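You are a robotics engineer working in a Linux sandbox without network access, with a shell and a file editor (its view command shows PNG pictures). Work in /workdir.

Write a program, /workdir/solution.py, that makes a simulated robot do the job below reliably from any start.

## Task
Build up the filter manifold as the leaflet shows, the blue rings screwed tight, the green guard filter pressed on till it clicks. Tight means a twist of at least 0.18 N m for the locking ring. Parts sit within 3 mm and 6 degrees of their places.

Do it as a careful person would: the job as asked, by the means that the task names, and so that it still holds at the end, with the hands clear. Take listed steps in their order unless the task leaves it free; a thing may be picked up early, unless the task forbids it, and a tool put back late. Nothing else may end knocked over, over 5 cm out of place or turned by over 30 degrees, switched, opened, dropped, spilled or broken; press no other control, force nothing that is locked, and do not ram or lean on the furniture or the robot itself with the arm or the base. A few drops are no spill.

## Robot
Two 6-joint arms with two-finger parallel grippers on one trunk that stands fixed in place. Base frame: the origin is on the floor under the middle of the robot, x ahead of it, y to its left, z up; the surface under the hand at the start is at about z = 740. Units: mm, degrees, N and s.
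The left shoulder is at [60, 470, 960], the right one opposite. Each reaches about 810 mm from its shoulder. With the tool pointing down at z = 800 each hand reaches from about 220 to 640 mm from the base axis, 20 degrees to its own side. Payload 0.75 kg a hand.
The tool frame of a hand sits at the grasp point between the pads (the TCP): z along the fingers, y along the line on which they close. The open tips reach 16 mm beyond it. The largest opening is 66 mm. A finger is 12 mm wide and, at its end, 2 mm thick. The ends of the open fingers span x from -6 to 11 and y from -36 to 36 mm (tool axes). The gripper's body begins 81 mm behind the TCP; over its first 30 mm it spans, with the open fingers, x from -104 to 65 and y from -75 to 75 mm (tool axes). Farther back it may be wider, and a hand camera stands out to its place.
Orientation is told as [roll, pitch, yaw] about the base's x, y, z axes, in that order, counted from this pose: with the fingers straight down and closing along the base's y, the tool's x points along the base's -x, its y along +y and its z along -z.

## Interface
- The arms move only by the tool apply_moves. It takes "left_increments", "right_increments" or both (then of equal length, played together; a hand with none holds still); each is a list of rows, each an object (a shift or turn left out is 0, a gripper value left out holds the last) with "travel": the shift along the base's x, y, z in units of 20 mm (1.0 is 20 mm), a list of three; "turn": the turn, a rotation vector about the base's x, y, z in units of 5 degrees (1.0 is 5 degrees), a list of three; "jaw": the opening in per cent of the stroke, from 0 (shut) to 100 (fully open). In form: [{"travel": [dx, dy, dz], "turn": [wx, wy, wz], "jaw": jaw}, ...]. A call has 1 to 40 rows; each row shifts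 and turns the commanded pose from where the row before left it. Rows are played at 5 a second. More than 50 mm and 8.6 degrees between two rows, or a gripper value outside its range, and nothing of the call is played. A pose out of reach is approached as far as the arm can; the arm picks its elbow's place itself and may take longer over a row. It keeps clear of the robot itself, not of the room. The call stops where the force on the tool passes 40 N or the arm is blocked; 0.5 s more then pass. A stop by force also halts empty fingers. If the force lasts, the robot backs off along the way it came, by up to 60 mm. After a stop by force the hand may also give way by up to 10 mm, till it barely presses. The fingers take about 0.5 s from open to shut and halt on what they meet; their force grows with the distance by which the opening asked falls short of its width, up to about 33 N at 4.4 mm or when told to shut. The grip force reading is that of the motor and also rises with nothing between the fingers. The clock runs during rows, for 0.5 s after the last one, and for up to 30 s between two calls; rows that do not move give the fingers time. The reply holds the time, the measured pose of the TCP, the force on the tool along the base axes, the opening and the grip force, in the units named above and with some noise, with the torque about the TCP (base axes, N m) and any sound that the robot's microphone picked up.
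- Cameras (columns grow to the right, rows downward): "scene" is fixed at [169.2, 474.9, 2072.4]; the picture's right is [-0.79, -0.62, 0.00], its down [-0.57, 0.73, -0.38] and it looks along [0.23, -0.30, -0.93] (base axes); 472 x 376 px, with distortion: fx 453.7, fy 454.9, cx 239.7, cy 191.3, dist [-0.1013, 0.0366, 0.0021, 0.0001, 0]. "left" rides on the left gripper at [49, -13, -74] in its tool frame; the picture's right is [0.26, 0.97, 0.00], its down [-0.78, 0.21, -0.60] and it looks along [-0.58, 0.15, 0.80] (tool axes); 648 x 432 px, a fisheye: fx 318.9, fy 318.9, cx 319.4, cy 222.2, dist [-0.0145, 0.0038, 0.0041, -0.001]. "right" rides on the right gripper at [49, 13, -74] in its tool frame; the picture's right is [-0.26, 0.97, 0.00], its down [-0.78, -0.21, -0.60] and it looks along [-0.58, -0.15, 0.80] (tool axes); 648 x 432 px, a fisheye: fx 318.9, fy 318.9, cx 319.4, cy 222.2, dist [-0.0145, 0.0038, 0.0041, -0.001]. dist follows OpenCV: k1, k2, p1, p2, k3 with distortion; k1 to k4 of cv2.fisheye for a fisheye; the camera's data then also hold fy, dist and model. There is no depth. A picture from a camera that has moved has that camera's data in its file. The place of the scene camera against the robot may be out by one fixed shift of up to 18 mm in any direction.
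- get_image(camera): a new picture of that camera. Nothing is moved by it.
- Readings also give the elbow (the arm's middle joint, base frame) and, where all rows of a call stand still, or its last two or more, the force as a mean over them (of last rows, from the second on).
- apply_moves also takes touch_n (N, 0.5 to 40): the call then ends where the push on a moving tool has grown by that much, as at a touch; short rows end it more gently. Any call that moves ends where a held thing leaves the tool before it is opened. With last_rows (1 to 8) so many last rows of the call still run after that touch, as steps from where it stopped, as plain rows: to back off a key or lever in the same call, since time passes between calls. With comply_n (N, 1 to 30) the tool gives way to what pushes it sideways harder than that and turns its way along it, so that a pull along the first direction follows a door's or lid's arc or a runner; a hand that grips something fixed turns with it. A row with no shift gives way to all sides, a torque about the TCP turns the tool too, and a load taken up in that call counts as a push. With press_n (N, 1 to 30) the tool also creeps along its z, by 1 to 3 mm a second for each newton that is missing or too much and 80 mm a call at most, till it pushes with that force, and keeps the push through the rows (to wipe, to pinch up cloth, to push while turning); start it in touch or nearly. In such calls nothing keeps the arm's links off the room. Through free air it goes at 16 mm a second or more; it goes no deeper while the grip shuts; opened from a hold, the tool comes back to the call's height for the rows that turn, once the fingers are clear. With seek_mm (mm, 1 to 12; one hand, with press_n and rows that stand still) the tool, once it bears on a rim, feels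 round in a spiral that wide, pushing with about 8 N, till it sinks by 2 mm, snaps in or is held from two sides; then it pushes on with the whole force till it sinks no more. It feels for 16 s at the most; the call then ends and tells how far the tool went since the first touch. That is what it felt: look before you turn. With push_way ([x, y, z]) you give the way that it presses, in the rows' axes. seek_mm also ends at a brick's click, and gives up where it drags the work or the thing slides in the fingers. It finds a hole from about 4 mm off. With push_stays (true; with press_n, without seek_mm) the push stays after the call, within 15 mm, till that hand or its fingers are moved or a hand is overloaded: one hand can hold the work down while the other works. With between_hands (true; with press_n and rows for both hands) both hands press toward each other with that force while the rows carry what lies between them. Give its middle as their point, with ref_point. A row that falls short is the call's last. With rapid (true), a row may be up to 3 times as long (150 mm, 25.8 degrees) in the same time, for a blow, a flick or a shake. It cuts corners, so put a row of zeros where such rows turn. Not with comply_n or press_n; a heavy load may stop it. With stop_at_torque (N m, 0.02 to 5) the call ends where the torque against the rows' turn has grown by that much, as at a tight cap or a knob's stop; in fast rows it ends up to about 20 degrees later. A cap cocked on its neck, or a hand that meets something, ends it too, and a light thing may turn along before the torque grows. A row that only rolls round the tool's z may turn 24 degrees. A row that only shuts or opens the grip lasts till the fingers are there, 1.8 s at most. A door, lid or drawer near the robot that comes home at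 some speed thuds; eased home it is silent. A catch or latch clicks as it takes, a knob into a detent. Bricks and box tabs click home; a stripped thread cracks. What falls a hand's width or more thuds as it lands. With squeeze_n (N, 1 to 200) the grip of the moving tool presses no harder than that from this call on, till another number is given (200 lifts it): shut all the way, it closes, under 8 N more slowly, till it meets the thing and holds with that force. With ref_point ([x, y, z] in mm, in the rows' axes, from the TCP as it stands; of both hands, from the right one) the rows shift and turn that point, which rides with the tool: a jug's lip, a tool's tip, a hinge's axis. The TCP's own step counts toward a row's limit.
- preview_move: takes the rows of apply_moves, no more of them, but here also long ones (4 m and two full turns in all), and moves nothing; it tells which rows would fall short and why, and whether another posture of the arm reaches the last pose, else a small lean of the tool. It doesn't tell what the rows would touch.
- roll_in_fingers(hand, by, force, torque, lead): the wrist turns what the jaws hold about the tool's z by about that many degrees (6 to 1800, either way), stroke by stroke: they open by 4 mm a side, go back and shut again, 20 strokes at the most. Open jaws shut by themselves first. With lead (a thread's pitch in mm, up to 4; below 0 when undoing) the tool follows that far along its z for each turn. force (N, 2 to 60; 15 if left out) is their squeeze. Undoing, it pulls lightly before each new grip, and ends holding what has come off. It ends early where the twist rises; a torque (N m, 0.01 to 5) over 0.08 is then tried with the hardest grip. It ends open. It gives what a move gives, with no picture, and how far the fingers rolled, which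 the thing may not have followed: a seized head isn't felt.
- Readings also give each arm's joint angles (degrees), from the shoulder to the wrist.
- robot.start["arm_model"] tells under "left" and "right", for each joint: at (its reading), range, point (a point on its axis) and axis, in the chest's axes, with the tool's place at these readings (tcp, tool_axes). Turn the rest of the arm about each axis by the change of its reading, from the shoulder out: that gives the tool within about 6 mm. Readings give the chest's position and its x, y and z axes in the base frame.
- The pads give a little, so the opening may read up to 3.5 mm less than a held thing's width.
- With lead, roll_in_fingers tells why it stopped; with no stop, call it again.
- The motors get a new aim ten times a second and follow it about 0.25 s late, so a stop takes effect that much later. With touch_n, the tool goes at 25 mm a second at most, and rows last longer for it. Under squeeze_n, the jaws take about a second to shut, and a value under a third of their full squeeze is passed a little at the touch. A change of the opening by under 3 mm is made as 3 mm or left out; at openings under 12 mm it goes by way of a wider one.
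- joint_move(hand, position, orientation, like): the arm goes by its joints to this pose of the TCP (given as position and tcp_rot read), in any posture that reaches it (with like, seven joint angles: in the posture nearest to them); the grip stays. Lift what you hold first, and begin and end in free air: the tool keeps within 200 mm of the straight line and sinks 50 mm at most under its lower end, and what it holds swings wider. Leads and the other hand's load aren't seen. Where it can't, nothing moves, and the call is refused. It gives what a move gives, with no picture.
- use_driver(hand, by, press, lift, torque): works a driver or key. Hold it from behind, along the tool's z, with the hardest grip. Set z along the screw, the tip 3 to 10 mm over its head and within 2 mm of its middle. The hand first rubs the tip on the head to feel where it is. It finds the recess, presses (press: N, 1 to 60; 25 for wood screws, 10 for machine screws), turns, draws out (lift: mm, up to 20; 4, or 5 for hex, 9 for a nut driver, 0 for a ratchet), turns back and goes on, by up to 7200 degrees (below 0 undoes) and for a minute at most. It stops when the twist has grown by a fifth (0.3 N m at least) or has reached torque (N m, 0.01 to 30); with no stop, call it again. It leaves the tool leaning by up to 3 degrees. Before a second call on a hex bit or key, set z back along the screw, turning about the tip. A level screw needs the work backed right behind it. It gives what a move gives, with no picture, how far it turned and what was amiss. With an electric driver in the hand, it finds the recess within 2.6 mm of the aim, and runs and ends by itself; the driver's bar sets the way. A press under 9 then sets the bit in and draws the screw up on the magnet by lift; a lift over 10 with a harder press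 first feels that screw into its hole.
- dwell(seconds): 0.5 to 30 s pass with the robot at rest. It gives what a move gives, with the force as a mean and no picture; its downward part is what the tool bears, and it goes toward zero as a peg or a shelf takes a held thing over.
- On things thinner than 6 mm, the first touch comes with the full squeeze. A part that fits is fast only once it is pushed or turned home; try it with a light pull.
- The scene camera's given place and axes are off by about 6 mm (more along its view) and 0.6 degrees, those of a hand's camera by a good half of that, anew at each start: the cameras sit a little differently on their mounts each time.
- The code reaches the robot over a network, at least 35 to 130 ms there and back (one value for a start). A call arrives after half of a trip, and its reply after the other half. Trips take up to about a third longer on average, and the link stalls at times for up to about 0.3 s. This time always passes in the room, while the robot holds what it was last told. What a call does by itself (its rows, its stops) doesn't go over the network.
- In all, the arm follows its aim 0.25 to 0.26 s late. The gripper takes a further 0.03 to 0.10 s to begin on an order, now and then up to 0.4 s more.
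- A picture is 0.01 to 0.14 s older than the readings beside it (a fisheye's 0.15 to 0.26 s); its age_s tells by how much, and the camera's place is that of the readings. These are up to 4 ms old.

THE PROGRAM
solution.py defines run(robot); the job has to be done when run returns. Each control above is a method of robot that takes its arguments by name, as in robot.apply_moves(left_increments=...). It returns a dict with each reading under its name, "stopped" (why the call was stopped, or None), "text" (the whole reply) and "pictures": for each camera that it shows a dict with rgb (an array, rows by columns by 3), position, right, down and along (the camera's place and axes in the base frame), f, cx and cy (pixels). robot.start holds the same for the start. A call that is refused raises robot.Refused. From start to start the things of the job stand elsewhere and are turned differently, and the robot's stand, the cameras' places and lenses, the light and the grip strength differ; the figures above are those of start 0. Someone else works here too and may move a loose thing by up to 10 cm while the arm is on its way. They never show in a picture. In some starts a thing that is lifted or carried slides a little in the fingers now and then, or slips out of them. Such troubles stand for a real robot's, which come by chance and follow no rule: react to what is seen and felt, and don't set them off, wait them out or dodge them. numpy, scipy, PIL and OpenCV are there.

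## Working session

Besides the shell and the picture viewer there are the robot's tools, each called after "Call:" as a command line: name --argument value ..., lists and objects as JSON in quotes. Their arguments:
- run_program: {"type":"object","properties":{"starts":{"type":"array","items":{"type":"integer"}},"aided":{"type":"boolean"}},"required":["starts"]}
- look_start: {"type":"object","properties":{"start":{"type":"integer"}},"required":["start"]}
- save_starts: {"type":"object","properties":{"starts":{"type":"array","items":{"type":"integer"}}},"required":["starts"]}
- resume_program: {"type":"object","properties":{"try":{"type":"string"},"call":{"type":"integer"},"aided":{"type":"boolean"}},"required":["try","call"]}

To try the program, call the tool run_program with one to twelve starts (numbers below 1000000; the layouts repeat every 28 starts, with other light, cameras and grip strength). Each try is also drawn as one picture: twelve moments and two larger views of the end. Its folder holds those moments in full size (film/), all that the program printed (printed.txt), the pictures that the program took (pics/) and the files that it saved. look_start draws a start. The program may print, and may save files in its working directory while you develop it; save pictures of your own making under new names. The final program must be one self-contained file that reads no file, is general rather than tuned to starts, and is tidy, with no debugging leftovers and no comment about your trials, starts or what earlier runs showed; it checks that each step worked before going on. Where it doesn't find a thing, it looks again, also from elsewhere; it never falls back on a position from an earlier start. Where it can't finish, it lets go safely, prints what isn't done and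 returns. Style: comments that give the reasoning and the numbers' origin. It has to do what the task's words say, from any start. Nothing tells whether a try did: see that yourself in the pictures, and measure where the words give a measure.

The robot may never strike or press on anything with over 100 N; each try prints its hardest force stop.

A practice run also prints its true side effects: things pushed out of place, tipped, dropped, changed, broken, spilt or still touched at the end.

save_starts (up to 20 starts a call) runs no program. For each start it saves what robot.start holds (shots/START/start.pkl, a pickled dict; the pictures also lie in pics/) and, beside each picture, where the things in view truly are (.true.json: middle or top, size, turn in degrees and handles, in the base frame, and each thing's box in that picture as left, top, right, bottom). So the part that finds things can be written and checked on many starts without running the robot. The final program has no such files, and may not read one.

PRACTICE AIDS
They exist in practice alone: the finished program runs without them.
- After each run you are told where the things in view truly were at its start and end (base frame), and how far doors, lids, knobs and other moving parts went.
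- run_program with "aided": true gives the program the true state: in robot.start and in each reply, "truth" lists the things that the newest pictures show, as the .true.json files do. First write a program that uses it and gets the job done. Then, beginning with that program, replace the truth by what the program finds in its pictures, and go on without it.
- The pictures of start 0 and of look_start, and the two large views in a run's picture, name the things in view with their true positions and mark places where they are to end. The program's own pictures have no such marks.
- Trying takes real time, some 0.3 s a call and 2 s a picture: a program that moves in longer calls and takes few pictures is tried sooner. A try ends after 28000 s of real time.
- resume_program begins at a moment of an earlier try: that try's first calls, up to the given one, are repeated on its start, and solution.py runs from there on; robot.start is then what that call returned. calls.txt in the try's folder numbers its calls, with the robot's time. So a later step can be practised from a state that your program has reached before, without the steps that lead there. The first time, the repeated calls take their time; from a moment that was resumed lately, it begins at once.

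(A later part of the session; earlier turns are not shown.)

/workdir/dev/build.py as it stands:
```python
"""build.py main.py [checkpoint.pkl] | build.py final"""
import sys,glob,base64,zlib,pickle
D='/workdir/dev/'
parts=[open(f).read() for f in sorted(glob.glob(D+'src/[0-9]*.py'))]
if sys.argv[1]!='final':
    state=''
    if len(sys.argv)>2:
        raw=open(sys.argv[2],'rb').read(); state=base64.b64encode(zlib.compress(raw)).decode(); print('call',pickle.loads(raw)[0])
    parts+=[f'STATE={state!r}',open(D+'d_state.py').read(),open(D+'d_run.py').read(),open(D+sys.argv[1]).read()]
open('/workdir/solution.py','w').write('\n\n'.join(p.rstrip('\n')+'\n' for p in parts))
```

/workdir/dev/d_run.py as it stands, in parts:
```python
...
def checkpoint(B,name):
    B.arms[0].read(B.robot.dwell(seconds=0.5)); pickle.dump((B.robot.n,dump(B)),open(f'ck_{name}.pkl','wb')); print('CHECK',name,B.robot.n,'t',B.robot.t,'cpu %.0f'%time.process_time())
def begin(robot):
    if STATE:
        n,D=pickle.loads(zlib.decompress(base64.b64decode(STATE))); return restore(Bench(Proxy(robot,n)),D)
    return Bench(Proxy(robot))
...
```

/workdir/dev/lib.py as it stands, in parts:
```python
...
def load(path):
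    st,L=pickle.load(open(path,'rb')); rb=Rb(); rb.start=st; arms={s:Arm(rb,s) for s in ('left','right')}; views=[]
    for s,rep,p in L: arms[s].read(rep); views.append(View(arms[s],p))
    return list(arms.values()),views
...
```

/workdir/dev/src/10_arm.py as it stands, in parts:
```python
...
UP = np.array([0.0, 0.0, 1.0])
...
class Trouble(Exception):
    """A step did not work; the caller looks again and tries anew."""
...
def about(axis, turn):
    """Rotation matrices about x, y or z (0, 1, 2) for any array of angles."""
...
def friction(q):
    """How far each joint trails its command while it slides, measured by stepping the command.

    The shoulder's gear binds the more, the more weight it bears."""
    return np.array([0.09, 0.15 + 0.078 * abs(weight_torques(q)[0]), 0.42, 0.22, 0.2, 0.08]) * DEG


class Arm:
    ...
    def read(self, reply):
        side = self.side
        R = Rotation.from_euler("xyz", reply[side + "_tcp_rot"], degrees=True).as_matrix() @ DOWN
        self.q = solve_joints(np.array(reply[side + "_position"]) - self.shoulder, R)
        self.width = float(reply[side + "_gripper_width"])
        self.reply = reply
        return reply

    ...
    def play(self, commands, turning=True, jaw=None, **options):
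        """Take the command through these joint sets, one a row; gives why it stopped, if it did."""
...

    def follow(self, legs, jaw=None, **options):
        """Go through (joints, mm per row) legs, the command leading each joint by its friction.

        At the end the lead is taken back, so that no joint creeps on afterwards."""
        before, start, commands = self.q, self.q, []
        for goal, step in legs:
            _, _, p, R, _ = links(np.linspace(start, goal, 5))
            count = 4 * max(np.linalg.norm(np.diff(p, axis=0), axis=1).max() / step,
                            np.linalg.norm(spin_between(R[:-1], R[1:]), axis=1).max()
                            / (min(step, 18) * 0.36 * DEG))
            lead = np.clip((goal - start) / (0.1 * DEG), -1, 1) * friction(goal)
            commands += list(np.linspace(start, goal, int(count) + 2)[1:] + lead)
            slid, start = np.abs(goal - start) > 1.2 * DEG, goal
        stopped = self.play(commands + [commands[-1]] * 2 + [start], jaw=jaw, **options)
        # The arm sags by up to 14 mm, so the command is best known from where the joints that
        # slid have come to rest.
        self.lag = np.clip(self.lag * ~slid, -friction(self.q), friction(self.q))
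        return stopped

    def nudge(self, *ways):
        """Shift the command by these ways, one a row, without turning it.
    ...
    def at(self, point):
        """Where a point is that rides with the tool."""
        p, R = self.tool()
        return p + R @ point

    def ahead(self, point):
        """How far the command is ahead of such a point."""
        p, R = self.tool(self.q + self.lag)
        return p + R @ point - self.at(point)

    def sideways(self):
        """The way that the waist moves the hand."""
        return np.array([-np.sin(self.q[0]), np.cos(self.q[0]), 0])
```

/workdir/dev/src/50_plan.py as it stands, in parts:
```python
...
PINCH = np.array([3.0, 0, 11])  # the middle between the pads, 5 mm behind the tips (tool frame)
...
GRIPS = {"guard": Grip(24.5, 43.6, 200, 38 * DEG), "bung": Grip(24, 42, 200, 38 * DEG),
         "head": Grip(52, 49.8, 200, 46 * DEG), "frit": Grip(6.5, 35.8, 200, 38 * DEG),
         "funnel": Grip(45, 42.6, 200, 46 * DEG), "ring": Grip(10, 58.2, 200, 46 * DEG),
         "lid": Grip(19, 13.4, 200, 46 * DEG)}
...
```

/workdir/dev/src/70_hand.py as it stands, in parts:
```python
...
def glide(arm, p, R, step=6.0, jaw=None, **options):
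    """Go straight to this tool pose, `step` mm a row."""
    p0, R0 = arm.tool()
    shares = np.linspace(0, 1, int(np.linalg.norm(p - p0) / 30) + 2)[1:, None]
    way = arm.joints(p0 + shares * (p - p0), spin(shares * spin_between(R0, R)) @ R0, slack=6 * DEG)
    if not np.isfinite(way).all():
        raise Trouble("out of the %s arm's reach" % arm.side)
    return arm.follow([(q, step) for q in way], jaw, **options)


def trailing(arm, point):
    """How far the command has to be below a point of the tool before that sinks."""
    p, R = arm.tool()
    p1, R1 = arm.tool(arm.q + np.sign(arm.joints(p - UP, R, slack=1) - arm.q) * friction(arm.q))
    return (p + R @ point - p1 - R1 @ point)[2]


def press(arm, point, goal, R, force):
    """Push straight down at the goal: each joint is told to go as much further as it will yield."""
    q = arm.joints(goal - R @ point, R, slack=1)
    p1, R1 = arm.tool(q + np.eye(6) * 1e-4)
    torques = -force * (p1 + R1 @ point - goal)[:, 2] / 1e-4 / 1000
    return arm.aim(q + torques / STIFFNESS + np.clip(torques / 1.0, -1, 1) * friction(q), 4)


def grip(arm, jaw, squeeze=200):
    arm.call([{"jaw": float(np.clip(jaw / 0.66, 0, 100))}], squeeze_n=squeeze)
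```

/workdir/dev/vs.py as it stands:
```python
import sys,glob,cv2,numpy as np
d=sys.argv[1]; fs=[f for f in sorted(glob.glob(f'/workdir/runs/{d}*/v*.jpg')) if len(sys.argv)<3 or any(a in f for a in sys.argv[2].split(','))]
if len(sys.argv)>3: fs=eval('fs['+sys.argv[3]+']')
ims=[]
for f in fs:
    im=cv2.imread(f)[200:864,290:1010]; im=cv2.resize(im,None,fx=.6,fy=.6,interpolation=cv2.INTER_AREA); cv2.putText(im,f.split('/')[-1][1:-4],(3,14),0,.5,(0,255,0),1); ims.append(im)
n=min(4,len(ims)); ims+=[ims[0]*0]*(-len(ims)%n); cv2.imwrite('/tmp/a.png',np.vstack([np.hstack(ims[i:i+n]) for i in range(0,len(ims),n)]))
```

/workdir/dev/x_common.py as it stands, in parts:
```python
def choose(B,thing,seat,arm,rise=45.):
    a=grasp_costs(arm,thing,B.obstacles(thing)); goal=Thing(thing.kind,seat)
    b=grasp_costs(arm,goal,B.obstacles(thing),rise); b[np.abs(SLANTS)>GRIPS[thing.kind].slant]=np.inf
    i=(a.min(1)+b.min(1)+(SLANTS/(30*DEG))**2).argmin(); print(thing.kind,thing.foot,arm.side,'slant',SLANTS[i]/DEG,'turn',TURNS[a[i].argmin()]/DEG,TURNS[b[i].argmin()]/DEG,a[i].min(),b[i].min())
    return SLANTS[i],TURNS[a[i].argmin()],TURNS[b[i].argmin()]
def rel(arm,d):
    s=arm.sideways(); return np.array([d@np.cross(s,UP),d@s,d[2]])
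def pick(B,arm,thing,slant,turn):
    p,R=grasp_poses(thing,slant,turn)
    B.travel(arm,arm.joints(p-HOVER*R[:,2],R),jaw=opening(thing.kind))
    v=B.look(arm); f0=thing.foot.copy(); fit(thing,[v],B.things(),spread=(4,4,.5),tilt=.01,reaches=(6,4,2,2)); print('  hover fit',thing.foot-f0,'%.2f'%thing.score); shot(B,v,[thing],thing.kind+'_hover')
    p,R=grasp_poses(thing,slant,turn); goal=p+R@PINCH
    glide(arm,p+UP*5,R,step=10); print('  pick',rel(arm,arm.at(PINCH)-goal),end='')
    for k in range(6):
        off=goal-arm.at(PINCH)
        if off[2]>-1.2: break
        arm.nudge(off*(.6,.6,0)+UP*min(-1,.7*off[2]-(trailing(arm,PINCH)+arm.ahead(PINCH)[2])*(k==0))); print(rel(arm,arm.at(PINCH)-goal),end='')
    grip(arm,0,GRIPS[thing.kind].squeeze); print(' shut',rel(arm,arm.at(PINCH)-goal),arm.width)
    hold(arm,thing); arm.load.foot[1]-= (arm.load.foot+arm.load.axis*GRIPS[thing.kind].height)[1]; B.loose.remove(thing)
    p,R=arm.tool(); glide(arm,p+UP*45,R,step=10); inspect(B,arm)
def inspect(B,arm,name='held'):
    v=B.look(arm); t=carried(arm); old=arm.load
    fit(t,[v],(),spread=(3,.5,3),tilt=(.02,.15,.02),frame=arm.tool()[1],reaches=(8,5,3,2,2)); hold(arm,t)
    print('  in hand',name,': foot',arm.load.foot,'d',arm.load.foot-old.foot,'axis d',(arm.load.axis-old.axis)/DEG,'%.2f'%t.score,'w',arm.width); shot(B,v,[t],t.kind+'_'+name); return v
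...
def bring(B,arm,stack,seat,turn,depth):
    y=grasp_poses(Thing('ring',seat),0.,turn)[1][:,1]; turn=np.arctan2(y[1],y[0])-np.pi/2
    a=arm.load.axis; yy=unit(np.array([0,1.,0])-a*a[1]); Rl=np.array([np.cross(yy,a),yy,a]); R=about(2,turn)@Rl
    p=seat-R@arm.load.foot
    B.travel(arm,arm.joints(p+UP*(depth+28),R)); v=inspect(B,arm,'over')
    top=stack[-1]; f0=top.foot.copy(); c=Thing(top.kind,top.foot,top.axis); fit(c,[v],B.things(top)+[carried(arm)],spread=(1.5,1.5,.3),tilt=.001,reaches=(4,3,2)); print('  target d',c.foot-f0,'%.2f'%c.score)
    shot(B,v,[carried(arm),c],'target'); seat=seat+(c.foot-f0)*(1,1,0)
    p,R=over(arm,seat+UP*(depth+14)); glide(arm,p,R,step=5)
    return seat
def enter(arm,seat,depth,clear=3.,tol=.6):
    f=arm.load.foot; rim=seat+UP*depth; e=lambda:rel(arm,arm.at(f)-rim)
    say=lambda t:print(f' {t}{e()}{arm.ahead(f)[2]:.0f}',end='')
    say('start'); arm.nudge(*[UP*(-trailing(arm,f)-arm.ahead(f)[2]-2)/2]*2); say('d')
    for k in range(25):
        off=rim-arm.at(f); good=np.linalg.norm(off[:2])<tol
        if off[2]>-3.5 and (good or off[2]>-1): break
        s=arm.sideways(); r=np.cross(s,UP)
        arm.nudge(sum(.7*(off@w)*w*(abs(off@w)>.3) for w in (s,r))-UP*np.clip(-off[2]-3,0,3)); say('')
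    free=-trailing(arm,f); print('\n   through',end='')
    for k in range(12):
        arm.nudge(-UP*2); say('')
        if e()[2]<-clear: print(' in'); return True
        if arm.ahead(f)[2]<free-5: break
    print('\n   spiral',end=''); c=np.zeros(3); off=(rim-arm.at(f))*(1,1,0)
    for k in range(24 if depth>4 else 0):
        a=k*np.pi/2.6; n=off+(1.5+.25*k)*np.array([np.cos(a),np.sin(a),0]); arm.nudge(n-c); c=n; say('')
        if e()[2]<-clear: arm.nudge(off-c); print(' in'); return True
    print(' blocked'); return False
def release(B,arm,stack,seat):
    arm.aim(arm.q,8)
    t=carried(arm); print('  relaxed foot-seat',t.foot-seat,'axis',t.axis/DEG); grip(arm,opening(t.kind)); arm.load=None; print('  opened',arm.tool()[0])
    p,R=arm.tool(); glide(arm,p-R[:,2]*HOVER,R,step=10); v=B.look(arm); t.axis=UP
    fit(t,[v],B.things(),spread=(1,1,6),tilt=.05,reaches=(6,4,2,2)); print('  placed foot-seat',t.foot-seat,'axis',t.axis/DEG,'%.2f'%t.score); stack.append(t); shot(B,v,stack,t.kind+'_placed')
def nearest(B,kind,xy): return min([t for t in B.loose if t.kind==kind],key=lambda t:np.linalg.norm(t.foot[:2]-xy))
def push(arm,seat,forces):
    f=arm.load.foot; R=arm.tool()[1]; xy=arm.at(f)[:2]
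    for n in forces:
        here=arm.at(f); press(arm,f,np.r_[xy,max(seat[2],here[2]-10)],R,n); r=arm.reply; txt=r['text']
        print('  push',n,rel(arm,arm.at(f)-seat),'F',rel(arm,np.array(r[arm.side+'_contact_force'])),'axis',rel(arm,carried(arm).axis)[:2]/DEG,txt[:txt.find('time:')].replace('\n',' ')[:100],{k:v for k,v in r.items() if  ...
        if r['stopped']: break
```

View /tmp/a.png

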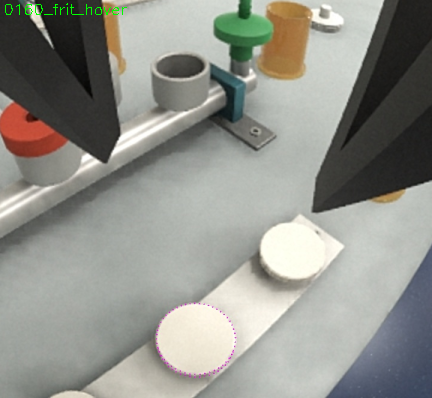

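View /workdir/runs/027_start0/film.png

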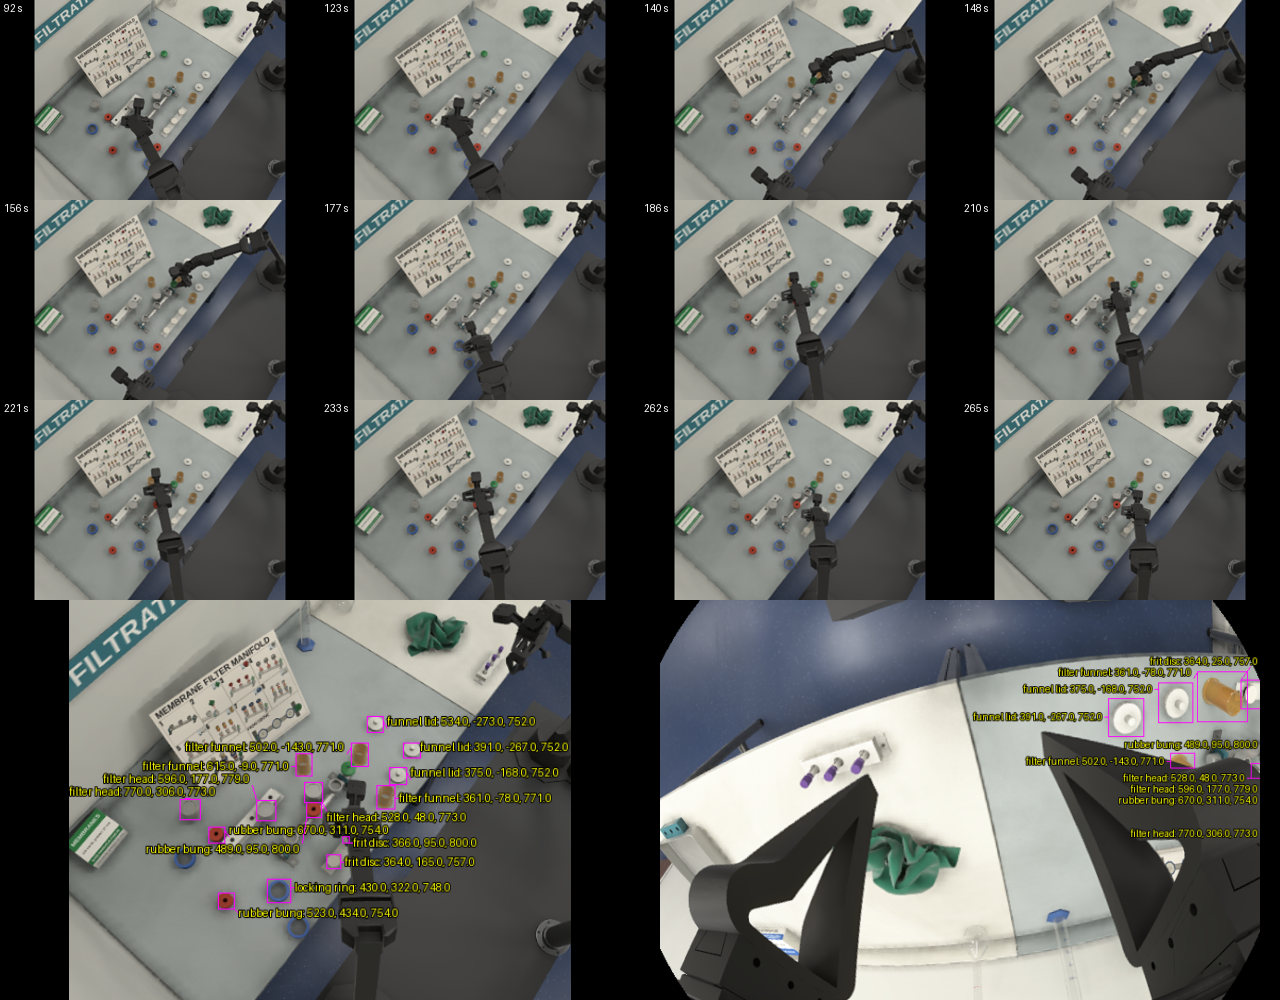

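```bash
cd /workdir; tail -5 runs/026_start0/calls.txt | cut -c1-200; tail -12 runs/027_start0/calls.txt | cut -c1-200; ls runs/027_start0
```

```text
154 246.6 s apply_moves
155 248.4 s apply_moves
156 251.4 s apply_moves
157 251.5 s get_image
158 252.6 s dwell
154 247.8 s apply_moves
155 248.9 s apply_moves
156 251.9 s apply_moves
157 252.0 s get_image
158 253.1 s dwell
159 255.8 s apply_moves
160 255.9 s get_image
161 259.6 s apply_moves
162 260.4 s apply_moves
163 261.9 s apply_moves
164 264.2 s apply_moves
165 264.3 s get_image
calls.txt
film
film.png
pics
printed.txt
solution.py
v0160_frit_hover.jpg
v0160_frit_hover.pkl
v0165_frit_held.jpg
v0165_frit_held.pkl
```

```bash
cd /workdir; python3 - <<'EOF'
s=open('dev/src/10_arm.py').read()
s=s.replace('''    def follow(self, legs, jaw=None, **options):
        """Go through (joints, mm per row) legs, the command leading each joint by its friction.

        At the end the lead is taken back, so that no joint creeps on afterwards."""
        before, start, commands = self.q, self.q, []''','''    def follow(self, legs, jaw=None, rest=True, **options):
        """Go through (joints, mm per row) legs, the command leading each joint by its friction.

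        To come to rest the lead is taken back at the end, so that no joint creeps on."""
        if not np.isfinite([goal for goal, _ in legs]).all():
            raise Trouble("out of the %s arm's reach" % self.side)
        start, commands = self.q, []''')
s=s.replace('''        stopped = self.play(commands + [commands[-1]] * 2 + [start], jaw=jaw, **options)
''','''        stopped = self.play(commands + [commands[-1]] * (1 + rest) + [start] * rest, jaw=jaw, **options)
''')
s=s.replace('''        self.lag = np.clip(self.lag * ~slid, -friction(self.q), friction(self.q))
''','''        self.lag = np.clip(np.where(slid, lead * (not rest or stopped), self.lag), -friction(self.q), friction(self.q))
''').replace("(not rest or stopped)","(not (rest or stopped))")
open('dev/src/10_arm.py','w').write(s)
s=open('dev/src/70_hand.py').read()
s=s.replace('''    if not np.isfinite(way).all():
        raise Trouble("out of the %s arm's reach" % arm.side)
''','')
s=s.replace('''def press(''','''def steer(arm, point, goal, within, dip=2.0):
    """Sink onto the goal in small steps, putting the sideways error right on the way.

    The joints stick and slip, so each step lands 0.6 mm off; the last few millimetres are
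    only taken once a step happened to land well. Gives whether that came about."""
    for _ in range(24):
        off = goal - arm.at(point)
        say(arm, off, point)
        lined_up = np.linalg.norm(off[:2]) < within
        slack = max(0.0, trailing(arm, point) + arm.ahead(point)[2] - 2)
        if off[2] > dip:
            rise = UP * (off[2] + 5 + trailing(arm, point) - arm.ahead(point)[2]) / 2
            arm.nudge(rise, rise, 0 * UP, *[-UP * trailing(arm, point)] * 2)
        elif off[2] > -1.2 and lined_up:
            return True
        else:
            side = arm.sideways()
            across = sum(0.7 * (off @ way) * way * (abs(off @ way) > within / 2) for way in (side, np.cross(side, UP)))
            down = np.clip(-0.7 * off[2], 1, 4) + slack if lined_up or off[2] < -3 else 0
            arm.nudge(across - UP * down)
    return False


def load_on(arm, point):
    """About the force (N) with which the tool bears down: it yields a millimetre to the newton."""
    return -arm.ahead(point)[2] - trailing(arm, point)


def sink(arm, point, goal, force=4.0):
    """Go down till the point is at the goal's height or is held up; gives how far it stays above."""
    for _ in range(40):
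        off = goal - arm.at(point)
        say(arm, off, point)
        if off[2] > -0.5 or load_on(arm, point) > force:
            break
        arm.nudge(off * (0.3, 0.3, 0) - UP * np.clip(-0.5 * off[2], 2, 4))
    return arm.at(point)[2] - goal[2]


def press(''')
open('dev/src/70_hand.py','w').write(s)
s=open('dev/d_run.py').read()
s+='''def rel(arm,d):
    s=arm.sideways(); return np.array([d@np.cross(s,UP),d@s,d[2]])
def say(arm,off,point): print('(%.1f %.1f %.1f|%.0f)'%(*rel(arm,-off),load_on(arm,point)),end='')
'''
open('dev/d_run.py','w').write(s)
s=open('dev/x_common.py').read()
a=s.index("    glide(arm,p+UP*5,R"); b=s.index("    grip(arm,0,GRIPS")
s=s[:a]+'''    glide(arm,p+UP*9,R,step=10,rest=False); print('  pick',end=''); steer(arm,PINCH,goal+UP*.5,1.5)
'''+s[b:]
s=s.replace("glide(arm,p,R,step=5)\n","glide(arm,p,R,step=5,rest=False)\n").replace("depth+14","depth+12")
a=s.index("def enter"); b=s.index("def release")
s=s[:a]+'''def enter(arm,seat,depth,clear=3.,tol=.6,spiral=True):
    f=arm.load.foot; rim=seat+UP*depth
    print('  steer',end=''); steer(arm,f,rim+UP*2,tol,dip=1.5); print('\\n  sink',end='')
    if sink(arm,f,rim-UP*clear)<.5: print(' in'); return True
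    print('\\n   spiral',end=''); c=np.zeros(3); off=(rim-arm.at(f))*(1,1,0)
    for k in range(24*spiral):
        a=k*np.pi/2.6; n=off+(1.5+.25*k)*np.array([np.cos(a),np.sin(a),0]); arm.nudge(n-c); c=n; say(arm,rim-arm.at(f),f)
        if (arm.at(f)-rim)[2]<-clear: arm.nudge(off-c); print(' in'); return True
    print(' blocked'); return False
'''+s[b:]
open('dev/x_common.py','w').write(s)
EOF
cat > /tmp/x.py <<'EOF'
def run(robot):
    B=begin(robot); L,Rt=B.arms
    b=nearest(B,'bung',(346,271)); st=B.stacks[1]; seat=st[0].foot+UP*46
    GRIPS['bung']=GRIPS['bung']._replace(squeeze=20,height=24)
    s,t1,t2=choose(B,b,seat,L); pick(B,L,b,s,t1); seat=bring(B,L,st,seat,t2,15.3)
    if enter(L,seat,15.3,tol=1.2): push(L,seat,(3,6,9,12))
    release(B,L,st,seat); st[1].foot=seat.copy(); st[1].axis=UP
    b=nearest(B,'head',(528,48)); seat=st[1].foot+UP*(28-30)
    s,t1,t2=choose(B,b,seat,L,60); pick(B,L,b,s,t1); seat=bring(B,L,st,seat,t2,30)
    if enter(L,seat,30): sink(L,L.load.foot,seat); push(L,seat,(6,12,18,21))
    release(B,L,st,seat); checkpoint(B,'head')
    b=nearest(B,'frit',(364,95)); seat=st[2].foot+st[2].axis*62.5
    s,t1,t2=choose(B,b,seat,L,50); pick(B,L,b,s,t1); seat=bring(B,L,st,seat,t2,3.5)
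    enter(L,seat,3.5,clear=3.5,spiral=False)
    inspect(B,L,'pushed'); release(B,L,st,seat); checkpoint(B,'frit')
    b=nearest(B,'funnel',(615,-9)); seat=st[2].foot+st[2].axis*66
    s,t1,t2=choose(B,b,seat,Rt); pick(B,Rt,b,s,t1); seat=bring(B,Rt,st,seat,t2,2.5)
    enter(Rt,seat,2.5,clear=4,spiral=False)
    inspect(B,Rt,'pushed'); release(B,Rt,st,seat); checkpoint(B,'funnel')
    b=nearest(B,'ring',(430,322)); seat=st[4].foot+UP*(2.5-14)
    s,t1,t2=choose(B,b,seat,L,110); pick(B,L,b,s,t1); seat=bring(B,L,st,seat,t2,73.5); checkpoint(B,'ring_over')
    if enter(L,seat,59.5,clear=4): sink(L,L.load.foot,seat)
    inspect(B,L,'down'); checkpoint(B,'ring_down')
EOF
cat dev/x_common.py /tmp/x.py > dev/t_x.py; python3 dev/build.py t_x.py runs/012_start0/ck_survey.pkl
```

```text
call 52
```

Call:
resume_program --try "012_start0" --call 52

```text
start 0: the program ran to its end; ended at 341 s after 188 calls; force stops 0; side effects: mf ring0 is still touched; picture: runs/028_start0/film.png
truly, at the start (base frame, mm): rubber bung middle [670.0, 311.0, 754.0], turned 127.0 degrees; filter head middle [770.0, 306.0, 773.0], turned -19.0 degrees; frit disc middle [364.0, 165.0, 757.0], turned -90.0 degrees; filter funnel middle [615.0, -9.0, 771.0], turned 128.0 degrees; funnel lid middle [534.0, -273.0, 752.0], turned -50.0 degrees; rubber bung middle [523.0, 434.0, 754.0], turned -124.0 degrees; filter head middle [528.0, 48.0, 773.0], turned 162.0 degrees; frit disc middle [364.0, 95.0, 757.0], turned -90.0 degrees; filter funnel middle [502.0, -143.0, 771.0], turned 122.0 degrees; funnel lid middle [375.0, -168.0, 752.0], turned -68.0 degrees; rubber bung middle [346.0, 271.0, 754.0], turned -153.0 degrees; filter head middle [596.0, 177.0, 779.0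], turned -140.0 degrees; frit disc middle [364.0, 25.0, 757.0], turned -90.0 degrees; filter funnel middle [361.0, -78.0, 771.0], turned 122.0 degrees; funnel lid middle [391.0, -267.0, 752.0], turned -102.0 degrees; locking ring middle [430.0, 322.0, 748.0], turned 24.0 degrees
truly, at the end (base frame, mm): rubber bung middle [670.0, 311.0, 754.0], turned 127.0 degrees; filter head middle [770.0, 306.0, 773.0], turned -19.0 degrees; filter funnel middle [493.0, 93.0, 881.0], turned 125.0 degrees; funnel lid middle [534.0, -273.0, 752.0], turned -50.0 degrees; rubber bung middle [523.0, 434.0, 754.0], turned -124.0 degrees; filter head middle [491.0, 94.0, 817.0], turned 160.0 degrees; filter funnel middle [502.0, -143.0, 771.0], turned 122.0 degrees; funnel lid middle [375.0, -168.0, 752.0], turned -68.0 degrees; rubber bung middle [490.0, 95.0, 800.0], turned -169.0 degrees; filter head middle [596.0, 177.0, 779.0], turned -140.0 degrees; frit disc middle [364.0, 25.0, 757.0], turned -90.0 degrees; filter funnel middle [361.0, -78.0, 771.0], turned 122.0 degrees; funnel lid middle [391.0, -267.0, 752.0], turned -102.0 degrees; locking ring middle [492.0, 94.0, 855.0], turned 8.0 degrees; locking ring middle [326.0, 365.0, 748.0], turned 142.0 degrees; locking ring middle [697.0, 417.0, 748.0], turned -126.0 degrees
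2
  relaxed foot-seat [ 0.9 -0.4  3.9] axis [-2.9  2.8 57.2]
  opened [494.   89.6 867.4]
  placed foot-seat [ 0.1 -0.5 -0.9] axis [-0.3  1.  57.3] 0.82
CHECK frit 158 t 246.2 cpu 3
funnel [613.4 -15.3 739.5] right slant 45.0 turn 59.99999999999999 59.99999999999999 3.011418681149629 0.654746753997751
  hover fit [-0.3  0.9  0.7] 0.53
  pick(-1.2 -3.0 3.2|1)(-0.2 -2.3 1.1|1)(-0.0 -0.3 1.2|1)(-0.2 0.1 0.0|1) shut [ 0.4 -0.  -0.7] 41.8
  in hand held : foot [34.4 -0.4 43.1] d [ 0.1 -0.5  0.8] axis d [-0.3 -0.3  0.3] 0.66 w 41.8
  in hand over : foot [34.4 -0.4 43. ] d [ 0.  -0.  -0.1] axis d [ 0.1  0.3 -0.1] 0.67 w 41.8
  target d [ 0.2 -0.7  0.3] 0.67
  steer(0.5 0.3 8.3|-2)(-0.1 -0.0 4.3|-2)(0.2 -0.1 0.7|-3)
  sink(0.2 -0.1 6.7|-3)(0.3 -0.6 4.2|-2)(0.0 -0.6 1.7|-2)(0.9 -0.8 1.8|-0)(1.4 -0.7 2.0|2)(2.4 -0.5 1.7|4)(2.9 -0.5 1.6|6)
   spiral blocked
  in hand pushed : foot [35.4 -0.2 42.5] d [ 1.   0.2 -0.5] axis d [-1.   0.1  1. ] 0.64 w 41.8
  relaxed foot-seat [ 1.3  0.7 -0.2] axis [ 0.1  0.4 57.3]
  opened [487.4  87.2 906.6]
  placed foot-seat [ 1.7  0.6 -0.5] axis [-0.5  0.1 57.3] 0.66
CHECK funnel 185 t 281.9 cpu 3
ring [432.4 320.  740.3] left slant 7.499999999999999 turn 345.0 330.0 1.2859077567897532 1.625765926058996
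  hover fit [-0.1  0.6 -0. ] 0.70
  pick(-0.0 -1.0 8.5|-3)(0.5 0.5 3.1|-3)(1.2 0.3 0.0|0) shut [2.4 1.4 0.8] 57.6
  in hand held : foot [ 7.1  0.3 20.8] d [ 0.1  0.3 -0.6] axis d [-0.3  0.1  0. ] 0.52 w 57.6
  in hand over : foot [ 7.3  0.  20.8] d [ 0.2 -0.3 -0. ] axis d [ 0.1 -0.1 -0. ] 0.53 w 57.6
  target d [-0.8  0.5  0.2] 0.74
CHECK ring_over 198 t 304.6 cpu 4
  steer(-1.9 -0.9 25.0|0)(-0.5 0.3 25.0|4)(-0.3 0.7 21.4|-14)(0.8 0.8 8.5|-11)(-0.4 0.5 -4.9|-11)(0.8 0.3 -1.8|-7)(0.4 0.3 -3.6|-9)(-0.3 0.5 -4.3|-9)(-1.1 0.7 -7.8|-13)(1.8 0.8 0.9|-4)(1.9 1.0 0.7|-4)(0.3 1.1 0.8|-4)(0.2 1.1 0.9|-4)(0.4 1.0 0.8|-4)(-0.4 0.9 0.6|-4)(-0.4 0.9 0.6|-4)(-0.7 0.8 0.6|-4)(-0.7 0.7 0.6|-4)(-0.7 0.7 0.6|-4)(-0.7 0.5 0.7|-4)(-0.8 -2.6 0.9|-4)(-1.1 -4.5 0.9|-4)(-0.3 -0.9 0.8|-4)(-0.2 -0.5 0.8|-4)
  sink(-0.2 -0.5 6.8|-4)(0.0 -0.5 6.6|-1)(1.6 -0.5 6.3|2)(0.7 0.1 0.9|-0)(0.6 0.0 -0.8|0) in
(0.6 0.0 54.7|0)(0.5 0.3 51.4|1)(0.5 0.3 47.7|1)(0.8 -0.0 42.5|-0)(-0.3 0.2 37.7|-1)(-0.2 0.0 34.9|0)(-0.6 0.1 31.3|1)(-0.9 0.1 25.2|-1)(-0.1 -0.2 23.1|0)(-0.2 -0.0 19.1|1)(-0.4 -0.3 14.2|-0)(-0.0 -0.3 11.0|0)(-0.1 -1.0 8.1|1)(1.8 -0.4 8.2|6)  in hand down : foot [ 7.7  0.3 20. ] d [ 0.4  0.2 -0.8] axis d [-1.9  0.3  0.3] 0.30 w 57.6
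CHECK ring_down 240 t 341.2 cpu 4
```

```bash
cd /workdir; cat runs/028_start0/printed.txt | sed 's/\[ */[/g; s/  */ /g' | grep -v "in hand" | head -48; python3 dev/vs.py 028 target,pushed,placed,down 4:
```

```text
bung [346.6 270.1 739.9] left slant 7.499999999999999 turn 330.0 315.0 0.41038801177127926 0.8941162752878536
 hover fit [0.5 0.7 0. ] 0.79
 pick(-1.4 0.8 8.8|-3)(-0.3 0.6 4.2|-3)(-0.2 0.7 0.9|-2) shut [0.7 0.5 1. ] 37.2
 target d [-0.4 0.2 0.1] 0.48
 steer(-3.1 -0.7 7.4|-3)(-3.8 -0.7 -1.3|-7)(0.8 -0.5 -1.7|-7)(4.4 0.9 3.2|-2)(0.4 1.4 -4.0|-7)(-1.0 1.4 -2.8|-8)(-2.7 1.3 -4.5|-9)(-2.2 0.8 -2.8|-8)(-2.7 0.5 -3.8|-9)(-2.2 0.7 -3.2|-8)(-2.4 0.6 -3.2|-8)(0.7 0.5 1.8|-3)(-1.3 0.6 -3.1|-6)(-2.4 0.9 -3.5|-9)(-1.0 0.7 -0.2|-5)(-1.0 0.7 -0.3|-5)(-1.0 0.6 -0.5|-6)
 sink(-1.0 0.6 4.5|-6)(-1.2 0.6 3.1|-5)(-1.5 0.6 0.2|-6) in
 push 3 [0.6 0.3 2.2] F [11.4 -0.7 5.7] axis [0.6 0. ] {}
 push 6 [-1. 0.3 -2.8] F [7.7 -0.1 8.5] axis [1.1 -0. ] {}
 push 9 [-0.9 0.4 -2.8] F [18.8 -1. 13. ] axis [1.1 0.1] {}
 push 12 [-0.9 0.4 -2.9] F [10.3 -0.1 13.6] axis [0.9 -0. ] {}
 relaxed foot-seat [-0.5 0.6 -2.8] axis [0.8 -0.6 57.3]
 opened [489. 90. 820.2]
 placed foot-seat [0.6 0.1 -1.2] axis [-2.3 1.9 57.2] 0.70
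head [525.8 43.6 740.1] left slant 22.5 turn 315.0 315.0 1.9007419446896021 0.5050886807878648
 hover fit [-0.1 0.6 -0.1] 0.76
 pick(-2.5 0.8 12.0|-5)(-0.2 0.7 5.3|-5)(2.7 0.6 3.1|-1)(0.9 0.7 -0.4|-2) shut [0.5 0.8 -0.4] 48.8
 target d [1. 0.4 -0. ] 0.76
 steer(-2.1 0.2 11.0|0)(-1.9 0.0 7.4|1)(-1.8 -0.3 2.1|-0)(-2.3 -0.7 -0.8|-3)(-1.4 0.4 -0.4|-3)(-0.9 0.4 -0.3|-3)(0.7 0.3 0.1|-3)(1.1 0.2 0.4|-2)(1.1 0.2 0.3|-2)(0.5 0.2 -0.2|-3)
 sink(0.5 0.2 4.8|-3)(1.3 0.3 4.7|-1)(1.4 0.3 3.1|0)(0.2 0.4 0.4|-0) in
(0.2 0.4 27.4|-0)(0.3 0.2 25.0|1)(0.9 0.3 20.8|1)(0.0 0.5 16.2|0)(-0.1 0.2 13.3|1)(-0.1 0.4 7.9|0)(0.7 0.3 5.3|1)(0.7 0.3 1.9|1)(0.7 0.2 0.4|1) push 6 [1.1 0.7 0.3] F [4. -0.7 9.6] axis [-0.5 -0.1] {}
 push 12 [0.6 0.8 0.3] F [16. -1.6 13.4] axis [-0.6 -0.4] {}
 push 18 [-0.1 1. 0.2] F [11.8 -1.9 19.9] axis [-0.5 -0.7] {}
 push 21 [-0.8 1.7 0.1] F [4.1 -3.1 22.5] axis [-0.4 -1.1] {}
 relaxed foot-seat [0.6 1.1 0.4] axis [-1.1 -0.5 57.3]
 opened [486.7 90.6 847.6]
 placed foot-seat [-0.5 0.1 0.1] axis [0.7 -0.3 57.3] 0.79
CHECK head 130 t 214.9 cpu 2
frit [362.7 92.7 753.7] left slant 7.499999999999999 turn 300.0 315.0 1.0651097839279295 5.1877437392424905
 hover fit [-0.2 0.4 -0.1] 0.62
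 pick(-3.2 1.0 7.0|-4)(-1.2 -0.8 1.7|-3)(0.1 -1.0 -1.6|-4) shut [2.2 -0.9 -1.1] 34.2
 target d [-0.4 0.4 0. ] 0.70
 steer(-0.1 -0.4 10.0|-19)(0.3 -0.9 -1.1|-9)(1.0 -0.9 -0.8|-9)(0.6 -0.9 -0.9|-9)(0.2 -0.7 -0.8|-9)(0.1 -0.4 -0.7|-9)
 sink(0.1 -0.4 4.8|-9)(0.2 -0.4 4.6|-6)(0.1 -0.4 4.6|-4)(0.3 -0.4 4.6|-2)(0.5 -0.4 4.6|0)(0.7 -0.3 4.6|3)(1.1 -0.5 4.6|5)
 spiral blocked
 relaxed foot-seat [0.9 -0.4 3.9] axis [-2.9 2.8 57.2]
 opened [494. 89.6 867.4]
 placed foot-seat [0.1 -0.5 -0.9] axis [-0.3 1. 57.3] 0.82
CHECK frit 158 t 246.2 cpu 3
funnel [613.4 -15.3 739.5] right slant 45.0 turn 59.99999999999999 59.99999999999999 3.011418681149629 0.654746753997751
 hover fit [-0.3 0.9 0.7] 0.53
 pick(-1.2 -3.0 3.2|1)(-0.2 -2.3 1.1|1)(-0.0 -0.3 1.2|1)(-0.2 0.1 0.0|1) shut [0.4 -0. -0.7] 41.8
 target d [0.2 -0.7 0.3] 0.67
 steer(0.5 0.3 8.3|-2)(-0.1 -0.0 4.3|-2)(0.2 -0.1 0.7|-3)
 sink(0.2 -0.1 6.7|-3)(0.3 -0.6 4.2|-2)(0.0 -0.6 1.7|-2)(0.9 -0.8 1.8|-0)(1.4 -0.7 2.0|2)(2.4 -0.5 1.7|4)(2.9 -0.5 1.6|6)
 spiral blocked
 relaxed foot-seat [1.3 0.7 -0.2] axis [0.1 0.4 57.3]
 opened [487.4 87.2 906.6]
 placed foot-seat [1.7 0.6 -0.5] axis [-0.5 0.1 57.3] 0.66
```

View /tmp/a.png

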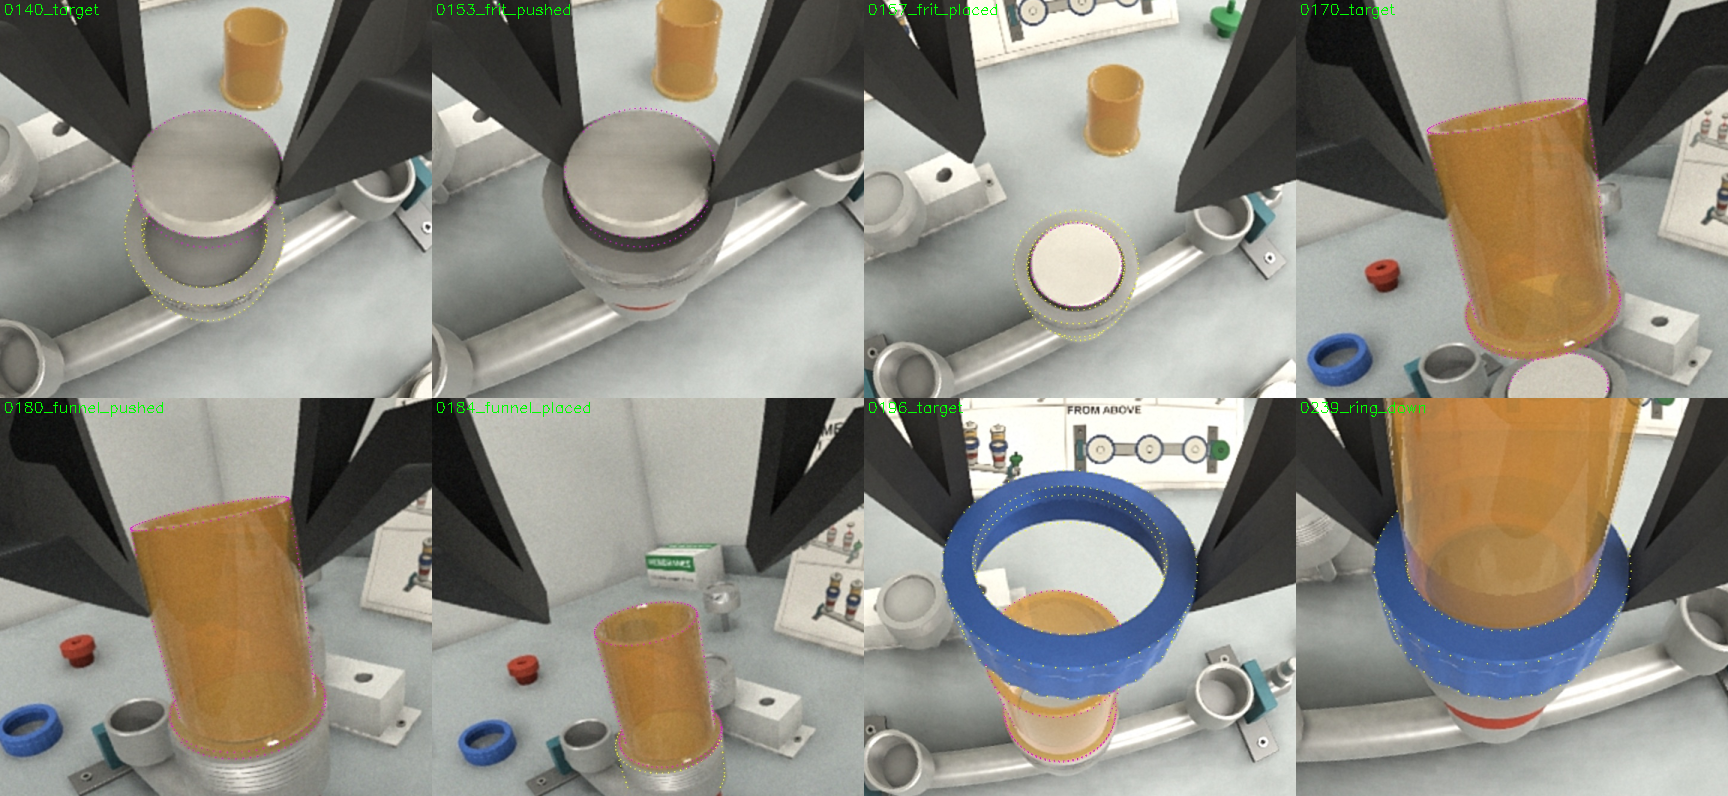

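```bash
cd /workdir; ls; ls dev dev/src; wc -l dev/src/*.py dev/*.py
```

```text
dev
pics
runs
shots
solution.py
start0
dev:
ba2.pkl
base0.py
build.py
d_run.py
d_state.py
fing.py
kin0.py
lib.py
off.py
plot.py
src
t_a.py
t_move.py
t_survey.py
t_x.py
vs.py
x_common.py

dev/src:
10_arm.py
20_shapes.py
30_vision.py
40_calib.py
45_find.py
50_plan.py
60_bench.py
70_hand.py
   249 dev/src/10_arm.py
   183 dev/src/20_shapes.py
   197 dev/src/30_vision.py
   170 dev/src/40_calib.py
   113 dev/src/45_find.py
   136 dev/src/50_plan.py
   155 dev/src/60_bench.py
    77 dev/src/70_hand.py
    30 dev/base0.py
    10 dev/build.py
    30 dev/d_run.py
    14 dev/d_state.py
    58 dev/fing.py
    22 dev/kin0.py
    36 dev/lib.py
   150 dev/off.py
    12 dev/plot.py
    10 dev/t_a.py
    17 dev/t_move.py
    15 dev/t_survey.py
    76 dev/t_x.py
     7 dev/vs.py
    53 dev/x_common.py
  1820 total
```

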